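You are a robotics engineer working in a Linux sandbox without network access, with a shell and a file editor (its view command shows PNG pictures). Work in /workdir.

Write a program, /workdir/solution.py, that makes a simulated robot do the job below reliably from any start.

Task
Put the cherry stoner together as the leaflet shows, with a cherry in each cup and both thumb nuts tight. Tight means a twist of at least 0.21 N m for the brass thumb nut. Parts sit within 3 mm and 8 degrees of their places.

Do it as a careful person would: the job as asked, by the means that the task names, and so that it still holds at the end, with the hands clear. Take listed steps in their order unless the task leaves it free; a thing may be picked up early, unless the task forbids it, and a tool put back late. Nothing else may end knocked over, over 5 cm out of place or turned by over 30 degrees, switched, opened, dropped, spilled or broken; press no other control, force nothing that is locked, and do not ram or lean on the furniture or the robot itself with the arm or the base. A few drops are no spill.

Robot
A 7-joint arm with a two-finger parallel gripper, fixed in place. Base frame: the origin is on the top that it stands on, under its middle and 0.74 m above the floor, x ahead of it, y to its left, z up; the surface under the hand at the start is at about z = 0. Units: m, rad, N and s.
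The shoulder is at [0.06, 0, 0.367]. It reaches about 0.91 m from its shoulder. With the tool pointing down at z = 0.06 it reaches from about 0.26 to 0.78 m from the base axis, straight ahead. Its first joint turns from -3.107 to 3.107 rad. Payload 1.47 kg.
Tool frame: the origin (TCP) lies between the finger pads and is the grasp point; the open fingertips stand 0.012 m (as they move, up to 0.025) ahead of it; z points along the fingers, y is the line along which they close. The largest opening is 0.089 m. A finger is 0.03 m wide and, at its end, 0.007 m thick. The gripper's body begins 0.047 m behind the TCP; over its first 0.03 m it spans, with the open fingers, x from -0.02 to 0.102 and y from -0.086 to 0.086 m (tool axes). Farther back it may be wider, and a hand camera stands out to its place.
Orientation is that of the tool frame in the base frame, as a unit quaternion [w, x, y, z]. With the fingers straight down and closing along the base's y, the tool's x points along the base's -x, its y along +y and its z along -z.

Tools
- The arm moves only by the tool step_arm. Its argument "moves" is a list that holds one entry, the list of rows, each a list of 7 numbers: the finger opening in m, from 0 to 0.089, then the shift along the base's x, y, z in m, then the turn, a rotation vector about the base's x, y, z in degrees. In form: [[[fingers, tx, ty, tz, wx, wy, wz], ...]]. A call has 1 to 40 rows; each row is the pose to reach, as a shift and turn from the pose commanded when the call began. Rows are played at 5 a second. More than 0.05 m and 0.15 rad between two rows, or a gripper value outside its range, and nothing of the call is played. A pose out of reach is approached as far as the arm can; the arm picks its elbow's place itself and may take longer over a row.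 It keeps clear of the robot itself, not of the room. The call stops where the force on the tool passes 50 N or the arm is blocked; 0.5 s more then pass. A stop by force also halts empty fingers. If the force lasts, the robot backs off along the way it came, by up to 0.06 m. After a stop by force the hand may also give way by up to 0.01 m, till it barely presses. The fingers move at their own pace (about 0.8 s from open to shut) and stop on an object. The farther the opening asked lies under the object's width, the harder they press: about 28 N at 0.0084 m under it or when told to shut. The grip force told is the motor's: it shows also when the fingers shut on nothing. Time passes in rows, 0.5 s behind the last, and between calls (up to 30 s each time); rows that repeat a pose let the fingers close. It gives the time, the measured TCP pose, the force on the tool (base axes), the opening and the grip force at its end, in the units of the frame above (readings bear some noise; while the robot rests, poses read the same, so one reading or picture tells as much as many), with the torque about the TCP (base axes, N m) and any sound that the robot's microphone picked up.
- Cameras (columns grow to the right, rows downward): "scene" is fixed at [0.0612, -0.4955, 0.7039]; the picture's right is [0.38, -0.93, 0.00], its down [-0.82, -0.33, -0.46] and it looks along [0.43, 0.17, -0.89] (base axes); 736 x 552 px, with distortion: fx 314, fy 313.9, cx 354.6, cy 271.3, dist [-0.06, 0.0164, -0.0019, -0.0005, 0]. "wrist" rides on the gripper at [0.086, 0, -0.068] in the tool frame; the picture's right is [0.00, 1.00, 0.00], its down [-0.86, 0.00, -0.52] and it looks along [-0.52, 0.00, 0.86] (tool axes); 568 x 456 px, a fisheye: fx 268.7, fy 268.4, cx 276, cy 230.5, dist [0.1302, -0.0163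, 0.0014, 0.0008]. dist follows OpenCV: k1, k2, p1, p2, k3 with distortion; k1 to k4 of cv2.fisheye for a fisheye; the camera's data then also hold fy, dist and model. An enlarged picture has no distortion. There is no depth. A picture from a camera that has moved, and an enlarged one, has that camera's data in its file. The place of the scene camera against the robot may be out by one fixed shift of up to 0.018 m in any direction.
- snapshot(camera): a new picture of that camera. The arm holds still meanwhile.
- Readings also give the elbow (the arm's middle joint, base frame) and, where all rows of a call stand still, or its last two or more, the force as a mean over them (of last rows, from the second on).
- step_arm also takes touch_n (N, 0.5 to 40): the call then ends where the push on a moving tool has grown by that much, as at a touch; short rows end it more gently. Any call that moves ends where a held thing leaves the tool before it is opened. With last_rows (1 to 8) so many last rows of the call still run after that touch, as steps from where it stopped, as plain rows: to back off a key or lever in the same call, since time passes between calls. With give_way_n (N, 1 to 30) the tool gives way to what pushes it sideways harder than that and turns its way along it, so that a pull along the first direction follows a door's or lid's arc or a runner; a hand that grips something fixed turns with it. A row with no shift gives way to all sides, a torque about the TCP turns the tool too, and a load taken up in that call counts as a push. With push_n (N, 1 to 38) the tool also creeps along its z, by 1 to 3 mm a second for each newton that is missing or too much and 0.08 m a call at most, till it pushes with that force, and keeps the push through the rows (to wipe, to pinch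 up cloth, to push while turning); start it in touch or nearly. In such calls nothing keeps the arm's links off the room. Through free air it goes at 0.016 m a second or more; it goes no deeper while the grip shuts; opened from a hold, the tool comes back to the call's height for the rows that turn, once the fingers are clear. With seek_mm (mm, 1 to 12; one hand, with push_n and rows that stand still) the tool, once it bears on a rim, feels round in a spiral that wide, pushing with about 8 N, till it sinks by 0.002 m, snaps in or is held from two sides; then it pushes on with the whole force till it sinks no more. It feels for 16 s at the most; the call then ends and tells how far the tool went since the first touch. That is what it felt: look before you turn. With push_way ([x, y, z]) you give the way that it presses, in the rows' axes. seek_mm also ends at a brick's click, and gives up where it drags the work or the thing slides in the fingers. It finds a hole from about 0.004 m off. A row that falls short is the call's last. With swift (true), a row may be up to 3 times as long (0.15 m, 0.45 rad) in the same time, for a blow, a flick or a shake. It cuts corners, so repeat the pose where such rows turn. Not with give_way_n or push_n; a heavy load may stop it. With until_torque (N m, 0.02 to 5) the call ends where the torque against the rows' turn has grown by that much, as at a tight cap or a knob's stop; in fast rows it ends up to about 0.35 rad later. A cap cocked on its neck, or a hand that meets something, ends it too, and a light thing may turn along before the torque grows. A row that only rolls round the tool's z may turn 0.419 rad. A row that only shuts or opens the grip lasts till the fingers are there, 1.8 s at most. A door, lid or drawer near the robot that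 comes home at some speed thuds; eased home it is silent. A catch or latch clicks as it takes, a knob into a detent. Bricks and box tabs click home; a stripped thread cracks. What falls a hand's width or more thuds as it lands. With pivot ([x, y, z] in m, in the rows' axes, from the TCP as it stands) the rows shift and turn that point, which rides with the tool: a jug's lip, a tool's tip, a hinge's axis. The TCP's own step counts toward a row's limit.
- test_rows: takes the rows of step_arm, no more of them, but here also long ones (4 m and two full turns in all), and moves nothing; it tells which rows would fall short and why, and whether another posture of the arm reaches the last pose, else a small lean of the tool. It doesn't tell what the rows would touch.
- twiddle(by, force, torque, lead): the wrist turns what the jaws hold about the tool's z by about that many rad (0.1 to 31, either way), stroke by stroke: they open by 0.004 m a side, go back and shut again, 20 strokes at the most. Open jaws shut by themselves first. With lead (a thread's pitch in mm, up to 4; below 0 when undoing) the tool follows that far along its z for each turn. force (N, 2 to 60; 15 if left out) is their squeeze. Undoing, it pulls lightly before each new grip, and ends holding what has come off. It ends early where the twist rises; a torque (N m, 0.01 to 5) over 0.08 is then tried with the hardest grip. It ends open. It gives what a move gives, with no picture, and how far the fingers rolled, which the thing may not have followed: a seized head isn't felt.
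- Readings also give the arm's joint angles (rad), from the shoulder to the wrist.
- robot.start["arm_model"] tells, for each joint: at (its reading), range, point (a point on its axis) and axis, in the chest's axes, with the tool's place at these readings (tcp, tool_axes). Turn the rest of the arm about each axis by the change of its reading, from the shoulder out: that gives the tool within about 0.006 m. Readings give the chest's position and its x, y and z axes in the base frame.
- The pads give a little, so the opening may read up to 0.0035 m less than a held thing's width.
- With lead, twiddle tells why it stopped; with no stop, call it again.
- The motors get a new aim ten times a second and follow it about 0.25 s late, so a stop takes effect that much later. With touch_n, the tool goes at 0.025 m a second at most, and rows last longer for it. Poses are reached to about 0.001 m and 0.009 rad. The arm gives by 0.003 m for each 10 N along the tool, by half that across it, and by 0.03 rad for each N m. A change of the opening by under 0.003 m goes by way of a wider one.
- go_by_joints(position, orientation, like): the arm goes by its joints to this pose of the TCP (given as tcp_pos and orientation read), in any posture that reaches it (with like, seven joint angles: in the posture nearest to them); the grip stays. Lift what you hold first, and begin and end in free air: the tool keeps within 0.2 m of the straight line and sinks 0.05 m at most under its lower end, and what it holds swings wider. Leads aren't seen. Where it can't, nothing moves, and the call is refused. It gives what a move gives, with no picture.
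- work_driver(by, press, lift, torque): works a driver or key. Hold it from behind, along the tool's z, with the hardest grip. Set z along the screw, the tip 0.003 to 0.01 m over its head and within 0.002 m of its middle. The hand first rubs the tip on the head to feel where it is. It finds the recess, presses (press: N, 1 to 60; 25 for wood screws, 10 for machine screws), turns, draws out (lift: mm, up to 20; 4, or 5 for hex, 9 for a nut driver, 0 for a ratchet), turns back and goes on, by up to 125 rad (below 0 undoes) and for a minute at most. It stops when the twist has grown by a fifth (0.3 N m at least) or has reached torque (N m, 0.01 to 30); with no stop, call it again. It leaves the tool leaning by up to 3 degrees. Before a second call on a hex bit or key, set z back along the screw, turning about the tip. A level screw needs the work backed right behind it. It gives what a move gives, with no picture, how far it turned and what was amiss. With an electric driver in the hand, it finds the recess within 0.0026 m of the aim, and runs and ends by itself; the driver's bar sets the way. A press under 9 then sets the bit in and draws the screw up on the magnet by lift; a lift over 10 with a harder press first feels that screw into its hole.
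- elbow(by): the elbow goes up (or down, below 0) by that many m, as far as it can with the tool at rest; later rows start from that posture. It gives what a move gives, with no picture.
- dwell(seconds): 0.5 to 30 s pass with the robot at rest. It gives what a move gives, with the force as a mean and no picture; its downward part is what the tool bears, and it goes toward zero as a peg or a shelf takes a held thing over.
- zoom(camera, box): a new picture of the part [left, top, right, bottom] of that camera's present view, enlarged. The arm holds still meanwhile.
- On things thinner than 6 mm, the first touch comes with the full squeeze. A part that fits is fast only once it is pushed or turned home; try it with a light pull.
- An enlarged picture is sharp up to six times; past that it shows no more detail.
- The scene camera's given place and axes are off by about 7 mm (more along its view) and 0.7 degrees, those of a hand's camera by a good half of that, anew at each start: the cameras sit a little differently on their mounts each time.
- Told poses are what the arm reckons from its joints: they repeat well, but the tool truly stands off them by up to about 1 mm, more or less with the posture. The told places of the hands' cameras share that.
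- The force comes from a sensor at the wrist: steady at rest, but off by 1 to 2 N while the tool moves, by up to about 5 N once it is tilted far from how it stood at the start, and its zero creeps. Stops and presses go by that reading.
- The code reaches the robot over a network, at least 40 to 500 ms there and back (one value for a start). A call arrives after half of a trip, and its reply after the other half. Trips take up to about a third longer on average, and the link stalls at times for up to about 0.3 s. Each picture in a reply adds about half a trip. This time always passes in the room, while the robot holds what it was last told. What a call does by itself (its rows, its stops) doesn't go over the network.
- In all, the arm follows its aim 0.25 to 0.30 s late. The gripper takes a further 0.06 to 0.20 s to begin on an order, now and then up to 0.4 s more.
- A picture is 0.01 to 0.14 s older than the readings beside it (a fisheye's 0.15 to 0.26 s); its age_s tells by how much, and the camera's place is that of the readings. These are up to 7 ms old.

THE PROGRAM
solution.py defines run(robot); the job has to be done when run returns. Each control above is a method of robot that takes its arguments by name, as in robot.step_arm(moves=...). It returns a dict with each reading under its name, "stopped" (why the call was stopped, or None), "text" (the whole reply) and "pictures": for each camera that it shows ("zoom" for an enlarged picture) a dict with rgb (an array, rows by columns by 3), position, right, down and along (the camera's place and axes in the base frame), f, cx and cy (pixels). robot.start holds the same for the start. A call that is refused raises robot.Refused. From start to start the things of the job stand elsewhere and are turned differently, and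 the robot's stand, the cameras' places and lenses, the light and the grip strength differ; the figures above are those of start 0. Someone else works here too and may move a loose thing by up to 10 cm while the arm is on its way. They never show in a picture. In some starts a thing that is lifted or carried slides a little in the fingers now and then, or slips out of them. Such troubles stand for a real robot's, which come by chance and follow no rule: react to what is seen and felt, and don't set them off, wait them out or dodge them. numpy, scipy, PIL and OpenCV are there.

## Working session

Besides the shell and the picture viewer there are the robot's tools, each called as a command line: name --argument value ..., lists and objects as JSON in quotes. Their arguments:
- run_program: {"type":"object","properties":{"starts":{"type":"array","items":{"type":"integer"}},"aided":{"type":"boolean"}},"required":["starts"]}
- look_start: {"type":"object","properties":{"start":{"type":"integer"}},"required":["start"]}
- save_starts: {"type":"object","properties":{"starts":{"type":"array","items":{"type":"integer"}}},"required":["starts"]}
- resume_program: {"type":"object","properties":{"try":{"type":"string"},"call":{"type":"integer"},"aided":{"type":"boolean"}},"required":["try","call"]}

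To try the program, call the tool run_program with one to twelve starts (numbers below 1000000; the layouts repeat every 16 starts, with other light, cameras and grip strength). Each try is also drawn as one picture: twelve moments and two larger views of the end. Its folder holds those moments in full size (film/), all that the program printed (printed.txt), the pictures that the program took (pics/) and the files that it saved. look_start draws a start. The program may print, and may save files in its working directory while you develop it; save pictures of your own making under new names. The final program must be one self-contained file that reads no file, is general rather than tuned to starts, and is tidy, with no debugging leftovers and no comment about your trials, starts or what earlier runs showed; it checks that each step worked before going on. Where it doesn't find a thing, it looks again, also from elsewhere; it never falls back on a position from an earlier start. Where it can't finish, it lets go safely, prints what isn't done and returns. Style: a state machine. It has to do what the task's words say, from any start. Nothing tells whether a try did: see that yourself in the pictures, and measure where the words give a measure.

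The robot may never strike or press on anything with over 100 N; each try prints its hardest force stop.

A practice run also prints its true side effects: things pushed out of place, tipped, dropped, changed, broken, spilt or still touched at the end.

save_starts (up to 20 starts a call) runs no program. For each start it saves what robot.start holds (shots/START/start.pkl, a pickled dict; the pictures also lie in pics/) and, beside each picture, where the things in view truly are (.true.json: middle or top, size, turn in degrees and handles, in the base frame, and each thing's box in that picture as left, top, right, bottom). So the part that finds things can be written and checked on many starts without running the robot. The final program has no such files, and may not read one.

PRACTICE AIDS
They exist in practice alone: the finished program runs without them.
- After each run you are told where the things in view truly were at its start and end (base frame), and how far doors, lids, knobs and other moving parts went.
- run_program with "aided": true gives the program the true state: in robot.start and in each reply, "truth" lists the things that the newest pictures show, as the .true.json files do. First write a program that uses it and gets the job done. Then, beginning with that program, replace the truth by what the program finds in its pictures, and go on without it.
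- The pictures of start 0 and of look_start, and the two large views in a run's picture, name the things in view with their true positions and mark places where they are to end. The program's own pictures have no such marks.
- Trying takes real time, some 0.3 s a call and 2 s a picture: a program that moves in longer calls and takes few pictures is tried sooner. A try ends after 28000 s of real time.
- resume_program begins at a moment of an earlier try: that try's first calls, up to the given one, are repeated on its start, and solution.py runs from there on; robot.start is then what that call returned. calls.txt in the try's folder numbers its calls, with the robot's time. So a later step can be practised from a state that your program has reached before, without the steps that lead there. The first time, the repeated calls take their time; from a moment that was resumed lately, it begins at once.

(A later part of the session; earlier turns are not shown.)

View /workdir/viz/a.png

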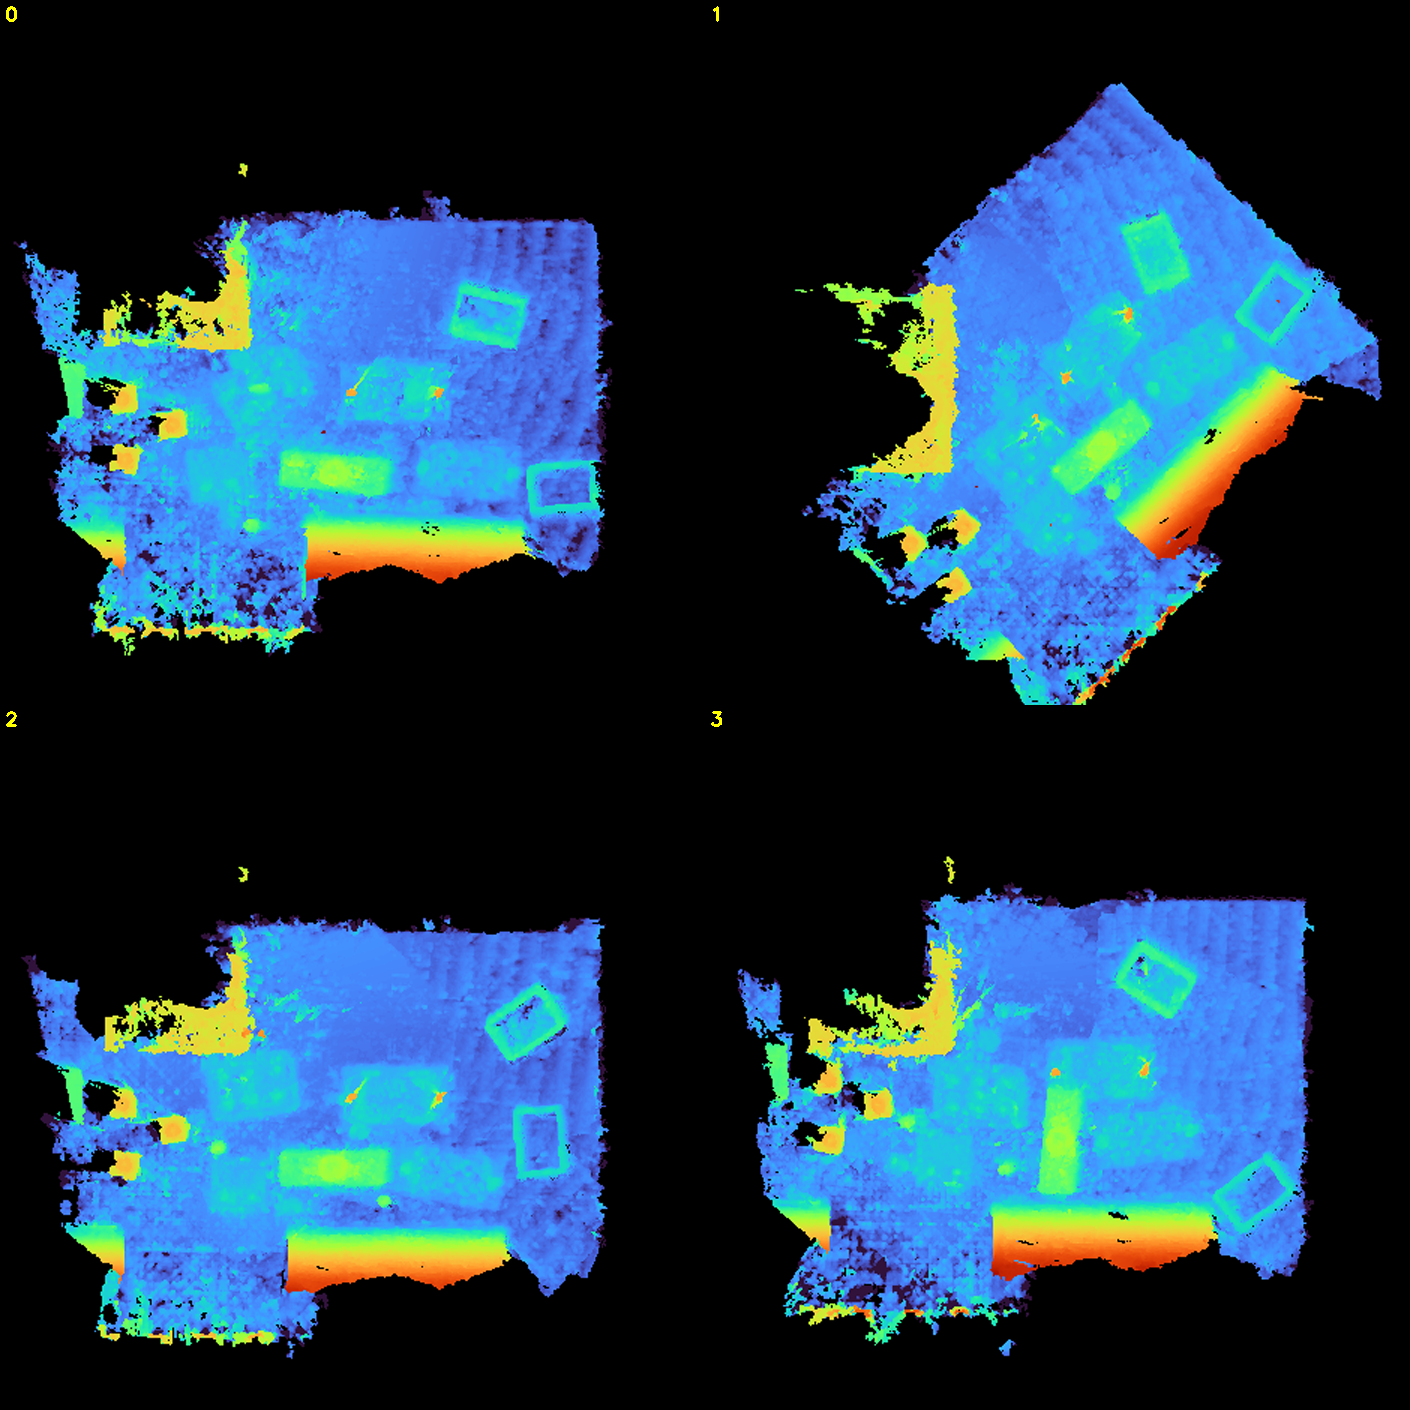

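```bash
cd /workdir; wc -l src/*.py tools/*.py; cat src/a_geom.py
```

```text
  320 src/a_geom.py
  186 src/b_view.py
  104 src/c_find.py
  161 src/d_arm.py
   12 src/y_debug.py
    7 tools/build.py
   33 tools/exp2.py
   58 tools/explib.py
   10 tools/f1.py
   16 tools/g1.py
    9 tools/g2.py
   17 tools/m1.py
   61 tools/m2.py
   40 tools/m2pre.py
    8 tools/m3.py
   99 tools/metro.py
   15 tools/montage.py
   49 tools/off.py
   14 tools/x_survey.py
 1219 total
"""Assembles the six-cherry stoner as its leaflet shows.

The hand camera finds every part by colour and then by fitting the part's edges. Grips and paths are chosen
with a box model of the hand. A state machine takes the parts through the leaflet's steps and checks each one.
Lengths are in metres unless a name or a table says millimetres; poses are 4 x 4 matrices in the base frame.
"""
import functools
import itertools

import cv2
import numpy as np
from scipy.spatial.transform import Rotation
import pickle, time, os, sys  #D

MM = 0.001
UP = np.array([0.0, 0.0, 1.0])
SHOULDER = np.array([0.06, 0.0, 0.367])


# ---------------------------------------------------------------- poses

def pose(position=(0, 0, 0), turn=(0, 0, 0)):
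    """A pose from a position and a rotation vector or matrix."""
    turn = np.asarray(turn, float)
    out = np.eye(4)
    out[:3, :3] = (Rotation.from_matrix(turn) if turn.ndim == 2 else Rotation.from_rotvec(turn)).as_matrix()
    out[:3, 3] = position
    return out


def flat(x, y, z=0.0, yaw=0.0):
    return pose((x, y, z), (0, 0, yaw))


def raised(frame, height):
    return flat(0, 0, height) @ frame


def inverse(frame):
    out = np.eye(4)
    out[:3, :3] = frame[:3, :3].T
    out[:3, 3] = -frame[:3, 3] @ frame[:3, :3]
    return out


def apply(frame, points):
    return np.asarray(points, float) @ frame[:3, :3].T + frame[:3, 3]


def turn_of(matrix):
    return Rotation.from_matrix(matrix[:3, :3]).as_rotvec()


def yaw_of(frame):
    return float(np.arctan2(frame[1, 0], frame[0, 0]))


def lean_of(frame):
    return float(np.arccos(np.clip(frame[2, 2], -1, 1)))


def distance(a, b):
    return float(np.linalg.norm(a[:3, 3] - b[:3, 3]))


def unit(v):
    return v / (np.linalg.norm(v, axis=-1, keepdims=True) + 1e-12)


def wrap(angle):
    return (angle + np.pi) % (2 * np.pi) - np.pi


def turn_between(a, b):
    """The smallest rotation vector that takes direction a to direction b."""
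    return unit(np.cross(a, b)) * np.arctan2(np.linalg.norm(np.cross(a, b)), a @ b)


# ---------------------------------------------------------------- shapes

class Shape:
    """A rigid thing made of boxes and upright cylinders, with the edges that a camera sees of it. Built in mm."""

    def __init__(self):
        self.boxes, self.cylinders, self.rods, self.balls = [], [], [], []
        self.edges = np.zeros((0, 4, 3))
        self.cloud = np.zeros((0, 3))

    def _edge(self, points, tangent, face_a=UP, face_b=-UP):
        """Edge samples; one counts where just one of its two faces is turned to the camera."""
        rows = np.broadcast_arrays(np.asarray(points) * MM, tangent, face_a, face_b)
        self.edges = np.concatenate([self.edges, np.stack(rows, 1)])

    def box(self, xs, ys, zs, seen=True, trim=2.0, grain=5.0):
        span = np.sort(np.array([xs, ys, zs], float), 1)
        self.boxes.append(span.T * MM)
        axes = [np.linspace(a, b, int(np.ceil((b - a) / grain)) + 1) for a, b in span]
        grid = np.stack(np.meshgrid(*axes), -1).reshape(-1, 3)
        skin = np.any((grid[:, :2] == span[:2, 0]) | (grid[:, :2] == span[:2, 1]), 1) | (grid[:, 2] == span[2, 1])
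        self.cloud = np.vstack([self.cloud, grid[skin] * MM])
        for along, (i, j) in ((0, (1, 2)), (1, (0, 2)), (2, (0, 1))):
            a, b = span[along] + (trim, -trim)
            if not seen or b - a < 6:
                continue
            for side_i, side_j in itertools.product((0, 1), repeat=2):
                points = np.zeros((int(np.clip((b - a) / 6, 3, 24)), 3))
                points[:, along] = np.linspace(a, b, len(points))
                points[:, i], points[:, j] = span[i, side_i], span[j, side_j]
                eye = np.eye(3)
                self._edge(points, eye[along], eye[i] * (2 * side_i - 1), eye[j] * (2 * side_j - 1))
        return self

    def circle(self, x, y, z, radius, count=16, rim=0):
        """A level circle; with rim (1 on top, -1 below) it counts only as a cylinder's outline."""
        angle = np.arange(count) * 2 * np.pi / count
        out = np.c_[np.cos(angle), np.sin(angle), 0 * angle]
        faces = (out, rim * UP) if rim else ()
        self._edge((x, y, z) + radius * out, np.cross(UP, out), *faces)
        return self

    def cylinder(self, x, y, radius, z0, z1, seen=True):
        self.cylinders.append(np.array([x, y, radius, z0, z1]) * MM)
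        if seen:
            self.rods.append(self.cylinders[-1])
        angle = np.linspace(0, 2 * np.pi, int(max(8, radius * 1.6)), endpoint=False)
        rings = [(radius, z) for z in np.linspace(z0, z1, int(np.ceil((z1 - z0) / 4)) + 1)] + [(radius / 2, z1)]
        points = [np.c_[x + r * np.cos(angle), y + r * np.sin(angle), z + 0 * angle] for r, z in rings]
        self.cloud = np.vstack([self.cloud, np.vstack(points) * MM])
        return self

    def ball(self, radius):
        self.balls.append(radius * MM)
        k = np.arange(120) + 0.5
        z = 1 - k / 60
        self.cloud = np.c_[np.sqrt(1 - z * z) * np.cos(2.4 * k), np.sqrt(1 - z * z) * np.sin(2.4 * k), z] * radius * MM
        return self

    def outline(self, eye):
        """Points and tangents of the edges that a camera at eye (own frame) sees."""
        points, tangents, face_a, face_b = self.edges.transpose(1, 0, 2)
        keep = np.sum(face_a * (eye - points), 1) * np.sum(face_b * (eye - points), 1) < 0
        points, tangents = [points[keep]], [tangents[keep]]
        for x, y, radius, z0, z1 in self.rods:
            reach = np.hypot(eye[0] - x, eye[1] - y)
            if reach > 2 * radius:
                z = np.linspace(z0, z1, int(np.clip((z1 - z0) / (3 * MM), 4, 14)) + 2)[1:-1]
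                for side in (-1, 1):
                    angle = np.arctan2(eye[1] - y, eye[0] - x) + side * np.arccos(radius / reach)
                    points.append(np.c_[0 * z + x + radius * np.cos(angle), 0 * z + y + radius * np.sin(angle), z])
                    tangents.append(np.tile(UP, (len(z), 1)))
        for radius in self.balls:
            a = unit(np.cross(eye, (0.3, 1.0, 0.0)))
            angle = np.arange(32)[:, None] * np.pi / 16
            out = a * np.cos(angle) + np.cross(unit(eye), a) * np.sin(angle)
            points.append(radius * out)
            tangents.append(np.cross(unit(eye), out))
        points, tangents = np.vstack(points), np.vstack(tangents)
        clear = ~self.hides(eye, points, -0.2 * MM)
        return points[clear], tangents[clear]

    def hides(self, eye, points, margin=0.0):
        """Which points the solids, grown by margin, hide from eye (own frame)."""
        ray = eye - points + 1e-12
        hidden = np.zeros(len(points), bool)
        for low, high in self.boxes:
            a, b = (low - margin - points) / ray, (high + margin - points) / ray
            hidden |= np.maximum(np.minimum(a, b).max(1), 0) < np.minimum(np.maximum(a, b).min(1), 1)
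        for x, y, radius, z0, z1 in self.cylinders:
            off = points[:, :2] - (x, y)
            a, b = np.sum(ray[:, :2] ** 2, 1), np.sum(off * ray[:, :2], 1)
            root = np.sqrt(np.maximum(b * b - a * (np.sum(off ** 2, 1) - (radius + margin) ** 2), 0))
            ends = (np.array([[z0 - margin], [z1 + margin]]) - points[:, 2]) / ray[:, 2]
            enter = np.maximum(np.maximum((-b - root) / a, ends.min(0)), 0)
            hidden |= enter < np.minimum(np.minimum((-b + root) / a, ends.max(0)), 1)
        for radius in self.balls:
            share = np.clip(-np.sum(points * ray, 1) / np.sum(ray * ray, 1), 0, 1)
            hidden |= np.linalg.norm(points + share[:, None] * ray, axis=1) < radius + margin
        return hidden

    def gap_to(self, points, most=0.02):
        """The least distance, up to most, from the solids to any of the points (own frame); below zero inside."""
        points = points[np.all((points > self.bounds[0] - most) & (points < self.bounds[1] + most), 1)]
        if not len(points):
            return most
        offs = [np.linalg.norm(points, axis=1, keepdims=True) - radius for radius in self.balls]
        if self.boxes:
            low, high = np.transpose(self.boxes, (1, 0, 2))
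            offs.append(np.abs(points[:, None] - (low + high) / 2) - (high - low) / 2)
        for x, y, radius, z0, z1 in self.cylinders:
            offs.append(np.c_[np.hypot(points[:, 0] - x, points[:, 1] - y) - radius,
                              np.abs(points[:, 2] - (z0 + z1) / 2) - (z1 - z0) / 2])
        gaps = [np.sqrt(np.sum(np.maximum(o, 0) ** 2, -1)) + np.minimum(o.max(-1), 0) for o in offs]
        return min(most, *(float(gap.min()) for gap in gaps))

    def bounds(self):
        return np.array([self.cloud.min(0), self.cloud.max(0)])


POST_X, POST_TOP = 88.0, 143.0
CUPS = [(x, y) for x in (-38.0, 0.0, 38.0) for y in (-20.0, 20.0)]
SIDES = (-1, 1)


def add_pocket(shape, z0, z1, seen):
    for side in SIDES:
        shape.box((65 * side, 68 * side), (-48, 48), (z0, z1), seen=False)
        for other in SIDES:
            shape.box((30.5 * side, 68 * side), (45 * other, 48 * other), (z0, z1), seen=seen)


def base_shape():
    shape = Shape().box((-103.9, 103.9), (-56.9, 56.9), (0, 9.7))
    add_pocket(shape, 10, 17.5, False)
    for side in SIDES:
        shape.box((104 * side, 126.6 * side), (-11.7, 11.7), (0, 3.7))
        shape.cylinder(POST_X * side, 0, 3.95, 10, POST_TOP - 1).circle(POST_X * side, 0, POST_TOP - 1, 4, 12, 1)
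    return shape


def plate_shape():
    shape = Shape().box((-100, 100), (-49, 49), (0, 6))
    add_pocket(shape, 6, 12, True)
    for side in SIDES:
        shape.cylinder(POST_X * side, 0, 9, 6, 24, seen=False)
        shape.circle(POST_X * side, 0, 24, 9, 20, 1).circle(POST_X * side, 0, 24, 4.5, 24)
    for x, y in CUPS:
        shape.cylinder(x, y, 13.5, 6, 12.4, seen=False)
    return shape


def head_shape():
    shape = Shape().box((-100, 100), (-29, 29), (36.5, 43.6)).cylinder(0, 0, 21, 52, 73, seen=False)
    for side in SIDES:
        shape.circle(POST_X * side, 0, 43.6, 4.75, 20)
    for x, y in CUPS:
        shape.cylinder(x, y, 3, 0, 36.5, seen=False)
    return shape


def walled_shape(height, trim):
    shape = Shape()
    for side in SIDES:
        shape.box((-64, 64), (41.4 * side, 44 * side), (0, height), trim=trim)
        shape.box((61.4 * side, 64 * side), (-44, 44), (0, height), trim=trim)
    return shape


def nut_shape():
    shape = Shape().cylinder(0, 0, 14.9, -2.5, 7.5).cylinder(0, 0, 8, -7.5, -2.5, seen=False)
    return shape.circle(0, 0, 7.5, 14.9, 40).circle(0, 0, -2.5, 14.9, 40, -1).circle(0, 0, 7.5, 4.25, 20)


def spring_shape():
    return Shape().cylinder(0, 0, 7.55, -24.7, 24.7).circle(0, 0, 24.3, 7.55, 24, 1).circle(0, 0, -24.3, 7.55, 24, -1)


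LEAFLET_LEAN = np.radians(65)
SHAPES = {
    "base": base_shape(), "plate": plate_shape(), "head": head_shape(),
    "tub": walled_shape(36, 8).box((-63, 63), (-43, 43), (0, 2), seen=False), "guard": walled_shape(28, 4),
    "nut": nut_shape(), "spring": spring_shape(), "cherry": Shape().ball(11.4),
    "dish": Shape().box((-80, 80), (-55, 55), (0, 3), seen=False),
    "board": Shape().box((-50, 50), (-50, 50), (0, 12)),
    "bottle": Shape().cylinder(0, 0, 32, 0, 100, seen=False).cylinder(0, 0, 17, 100, 128, seen=False),
    "leaflet": Shape().box((-210, 210), (0, 292), (-3, 0), grain=10),
}
for sign in SIDES:
    SHAPES["dish"].box((-78, 78), (52 * sign, 57 * sign), (0, 12), seen=False)
    SHAPES["dish"].box((77 * sign, 82 * sign), (-53, 53), (0, 12), seen=False)


def tip_ahead(opening):
    """How far the fingertips stand ahead of the TCP."""
    return float(np.interp(opening / MM, (5, 16, 30, 45, 67, 89), (24.7, 25.1, 24.7, 23.1, 19.3, 12))) * MM


@functools.lru_cache(None)
def _hand(opening_mm, camera):
    half, tip = opening_mm / 2, tip_ahead(opening_mm * MM) / MM
    elbow_y, elbow_z = (np.interp(opening_mm, (0, 45, 89), column) for column in ((53, 73, 87), (-45, -54, -72)))
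    boxes = [((-31, 31), (-53, 53), (-90, -47)), ((-38, 38), (-53, 53), (-160, -90)),
             ((-45, 45), (-45, 45), (-260, -160)), ((-58, -34), (-17, 17), (-124, -84))]
    if camera:
        boxes += [((74, 112), (-14, 14), (-101, -66)), ((37, 85), (-8, 8), (-130, -88))]
    for side in SIDES:
        boxes += [((-15.5, 15.5), (side * half, side * (half + 7)), (tip - 42, tip)),
                  ((-8, 8), (side * half, side * (half + 14)), (tip - 42, tip - 9)),
                  ((-15, 15), (side * (half - 1), side * (half + 17)), (tip - 58, tip - 40))]
        ys, zs = np.linspace(half + 17, elbow_y, 4), np.linspace(tip - 42, elbow_z + 6, 4)
        boxes += [((-15, 15), (side * ys[i], side * ys[i + 1]), (elbow_z - 25, zs[i])) for i in range(3)]
    shape = Shape()
    for spans in boxes:
        shape.box(*spans, seen=False, grain=1000)
    shape.cloud = np.array([corner for box in shape.boxes for corner in itertools.product(*box.T)])
    return shape


def hand_shape(opening, camera=True):
    """The hand as boxes in the tool frame; its cloud holds their corners."""
    return _hand(int(round(opening / MM)), camera)


class Thing:
    """A shape of some kind at a pose."""

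    def __init__(self, kind, frame):
        self.kind, self.frame, self.shape = kind, frame, SHAPES[kind]

    @property
    def position(self):
        return self.frame[:3, 3]

    @property
    def cloud(self):
        return apply(self.frame, self.shape.cloud)

    def hides(self, eye, points, margin):
        back = inverse(self.frame)
        return self.shape.hides(apply(back, eye), apply(back, points), margin)
```

```bash
cd /workdir; cat src/b_view.py
```

```text
# ---------------------------------------------------------------- pictures and edge fitting

def picture_axes(picture):
    return np.transpose([picture["right"], picture["down"], picture["along"]])


def sample(image, pixels):
    """The image's values at an array of (column, row) pairs; zero outside."""
    spots = np.asarray(pixels, np.float32).reshape(-1, 2)
    grid = np.concatenate([spots, np.zeros((-len(spots) % 1024, 2), np.float32)]).reshape(-1, 1024, 2)
    values = cv2.remap(image, grid, None, cv2.INTER_LINEAR).reshape(-1, *image.shape[2:])
    return values[:len(spots)].reshape(np.shape(pixels)[:-1] + image.shape[2:])


class Camera:
    """The hand camera: its mount on the tool, its lens, and the error of the mount that calibration finds."""

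    PLACE = (0.086, 0.0, -0.068)
    ERROR_SPREAD = np.array([4, 4, 5, 8, 8, 8]) * MM

    def __init__(self, start):
        self.lens = start["pictures"]["wrist"]
        self.mount = pose(self.PLACE, np.array(start["arm_model"]["tool_axes"]) @ picture_axes(self.lens))
        self.error = np.zeros(6)
        self.table_colour = np.zeros(3)

    def frame(self, tool):
        return tool @ self.mount @ pose(self.error[:3], self.error[3:])

    def fisheye(self, points):
        """Pixels in the full picture of points in the camera's frame."""
        radius = np.hypot(points[:, 0], points[:, 1]) + 1e-12
        angle = np.arctan2(radius, points[:, 2])
        bent = angle * (1 + sum(k * angle ** (2 * i + 2) for i, k in enumerate(self.lens["dist"])))
        return (bent / radius)[:, None] * points[:, :2] * self.lens["f"] + (self.lens["cx"], self.lens["cy"])


class View:
    """One enlarged picture of the hand camera."""

    def __init__(self, picture, camera, tcp, opening):
        self.camera, self.hand = camera, hand_shape(opening, camera=False)
        self.tool = pose(tcp, picture_axes(picture) @ camera.mount[:3, :3].T)
        self.f, self.middle = picture["f"], np.array([picture["cx"], picture["cy"]])
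        self.rgb = picture["rgb"]  #D
        self.image = np.log(cv2.GaussianBlur(np.float32(picture["rgb"]), (0, 0), 0.9) + 8)
        self.size = np.array(self.image.shape[1::-1])
        self.tints, self._fields = None, {}
        self.refresh()

    def refresh(self):
        """Takes over the camera's newest calibration."""
        self.frame = self.camera.frame(self.tool)
        self.eye = self.frame[:3, 3]

    def project(self, points):
        local = (points - self.eye) @ self.frame[:3, :3]
        return local[..., :2] / np.maximum(local[..., 2:], 1e-4) * self.f + self.middle

    def rays(self, pixels):
        return np.c_[(pixels - self.middle) / self.f, np.ones(len(pixels))] @ self.frame[:3, :3].T

    def homography(self, plane):
        """Takes (u, v, 1) to pixels, for the plane whose points are plane @ (u, v, 1)."""
        lens = np.array([[self.f, 0, self.middle[0]], [0, self.f, self.middle[1]], [0, 0, 1]])
        return lens @ self.frame[:3, :3].T @ (plane - np.outer(self.eye, (0, 0, 1)))

    def span(self, length, z):
        """About how many pixels a length at height z covers; odd."""
        return int(length * self.f / max(self.eye[2] - z, 0.05) / 2) * 2 + 1

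    def weight(self):
        """For each pixel, how steeply it looks down; zero where the hand is in the way."""
        pixels = (np.stack(np.meshgrid(np.arange(71), np.arange(71)), -1).reshape(-1, 2) + 0.5) * self.size / 71
        rays, back = unit(self.rays(pixels)), inverse(self.tool)
        clear = ~self.hand.hides(apply(back, self.eye), apply(back, self.eye + 0.3 * rays), 3 * MM)
        weight = np.float32(clear * np.maximum(-rays[:, 2], 0) ** 6).reshape(71, 71)
        return cv2.resize(weight, tuple(self.size))

    def shows(self, points, others=(), border=3):
        """Which points lie in the picture and are hidden neither by the hand nor by the other things."""
        pixels, back = self.project(points), inverse(self.tool)
        shown = np.all((pixels > border) & (pixels < self.size - 1 - border), 1)
        shown[shown] = ~self.hand.hides(apply(back, self.eye), apply(back, points[shown]), MM)
        for other in others:
            shown[shown] = ~other.hides(self.eye, points[shown], 0.5 * MM)
        return shown

    def outline(self, thing, others=()):
        """The thing's visible edge samples (own frame), with their unit normals in the picture."""
        points, tangents = thing.shape.outline(apply(inverse(thing.frame), self.eye))
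        shown = self.shows(apply(thing.frame, points), others)
        points, tangents = points[shown], tangents[shown]
        along = unit(self.project(apply(thing.frame, points + 1e-4 * tangents)) - self.project(apply(thing.frame, points)))
        return points, along[:, ::-1] * (-1, 1)

    def edge_field(self, blur):
        """Edge strength, saturated, as the cosine and sine of twice the edge's direction."""
        if blur not in self._fields:
            dx, dy = (cv2.Sobel(self.image, cv2.CV_32F, *order, scale=1 / 8) for order in ((1, 0), (0, 1)))
            field = np.dstack([np.sum(dx * dx - dy * dy, 2), np.sum(2 * dx * dy, 2)])
            field /= np.sum(dx * dx + dy * dy, 2, keepdims=True) + 0.06 ** 2
            self._fields[blur] = cv2.GaussianBlur(field, (0, 0), blur)
        return self._fields[blur]

    def nearest_edges(self, pixels, normals, reach):
        """Along each normal, the offset of the likeliest edge within reach pixels, and its weight."""
        steps = np.arange(-reach - 1.5, reach + 1.6, 0.5)
        line = pixels[:, None] + steps[:, None] * normals[:, None]
        sideways = (normals[:, ::-1] * (1, -1))[:, None]
        profile = sum(sample(self.image, line + k * sideways) for k in (-1.5, 0, 1.5)) / 3
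        slope = np.linalg.norm(profile[:, 2:] - profile[:, :-2], axis=2)
        before, peak, after, steps = slope[:, :-2], slope[:, 1:-1], slope[:, 2:], steps[2:-2]
        inside = np.all((line > 0) & (line < self.size - 1), 2)
        usable = (peak >= after) & (peak > before) & inside[:, :-4] & inside[:, 4:]
        merit = np.sqrt(peak) * usable * np.exp(-(steps / reach) ** 2)
        best = np.arange(len(pixels)), merit.argmax(1)
        bend = np.minimum(before[best] - 2 * peak[best] + after[best], -1e-6)
        offset = steps[best[1]] + np.clip(0.25 * (before[best] - after[best]) / bend, -0.25, 0.25)
        return offset, np.clip((peak[best] - 0.015) / 0.06, 0, 1) * usable[best]


def nudged(frame, change, axes=np.eye(3)):
    """The frame shifted and turned about its own origin by six numbers that are given in axes."""
    return pose(frame[:3, 3] + axes @ change[:3], Rotation.from_rotvec(axes @ change[3:]).as_matrix() @ frame[:3, :3])


def search_edges(thing, views, spread, others=(), axes=np.eye(3), rounds=5, count=240):
    """Moves the thing to where its outline meets most edges, by a random search that narrows round by round."""
    random, spread = np.random.default_rng(0), np.array(spread, float)
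    size = np.linalg.norm(thing.shape.bounds[1] - thing.shape.bounds[0]) / 2
    for _ in range(rounds):
        changes = random.normal(size=(count, 6)) * spread
        changes[0] = 0
        turns = Rotation.from_rotvec(changes[:, 3:] @ axes.T).as_matrix() @ thing.frame[:3, :3]
        merit = np.zeros(count)
        for view in views:
            points, normals = view.outline(thing, others)
            if len(points):
                moved = points @ turns.transpose(0, 2, 1) + (thing.position + changes[:, :3] @ axes.T)[:, None]
                scatter = max(spread[:3].max(), spread[3:].max() * size / 2)
                blur = int(np.clip(0.3 * scatter * view.f / np.linalg.norm(view.eye - thing.position), 1, 12))
                doubled = np.c_[normals[:, 0] ** 2 - normals[:, 1] ** 2, 2 * normals[:, 0] * normals[:, 1]]
                merit += np.sum(sample(view.edge_field(blur), view.project(moved)) * doubled, (1, 2))
        thing.frame = nudged(thing.frame, changes[merit.argmax()], axes)
        spread *= 0.6


def fit_edges(thing, views, spread, others=(), axes=np.eye(3), reaches=(5, 3, 2, 2), calibrate=False):
    """Refines the thing's pose, and if asked the camera's errors, on its edges; returns the share that fits."""
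    camera, moved, share = views[0].camera, np.zeros(6), 0.0
    stiffness = 1 / np.maximum(np.r_[spread, camera.ERROR_SPREAD], 1e-6) ** 2
    free = 12 if calibrate else 6
    for reach in reaches:
        rows, offsets, weights = [], [], []
        for view in views:
            points, normals = view.outline(thing, others)
            if not len(points):
                continue
            points = apply(thing.frame, points)
            pixels, turn = view.project(points), view.frame[:3, :3]
            offset, weight = view.nearest_edges(pixels, normals, reach)
            depth = (points - view.eye) @ turn[:, 2]
            pull = np.c_[normals * view.f, -np.sum(normals * (pixels - view.middle), 1)] / depth[:, None] @ turn.T
            rows.append(np.c_[pull @ axes, np.cross(points - thing.position, pull) @ axes, -pull @ turn,
                              -np.cross(points - view.eye, pull) @ turn])
            offsets.append(offset)
            weights.append(weight)
        if sum(map(len, rows)) < 8:
            return 0.0
        rows, offsets, weights = np.vstack(rows)[:, :free], np.concatenate(offsets), np.concatenate(weights)
        held, step = np.r_[moved, camera.error][:free], np.zeros(free)
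        for width in (reach, reach / 2, reach / 3, reach / 3):
            trust = 0.3 * weights / (1 + ((offsets - rows @ step) / width) ** 2) ** 2
            step = np.linalg.solve(rows.T * trust @ rows + np.diag(stiffness[:free]),
                                   rows.T @ (trust * offsets) - stiffness[:free] * held)
        share = float(np.mean(weights * (np.abs(offsets - rows @ step) < 0.6 * reach)))
        thing.frame, moved = nudged(thing.frame, step[:6], axes), moved + step[:6]
        if calibrate:
            camera.error = camera.error + step[6:]
            for view in views:
                view.refresh()
    return share
```

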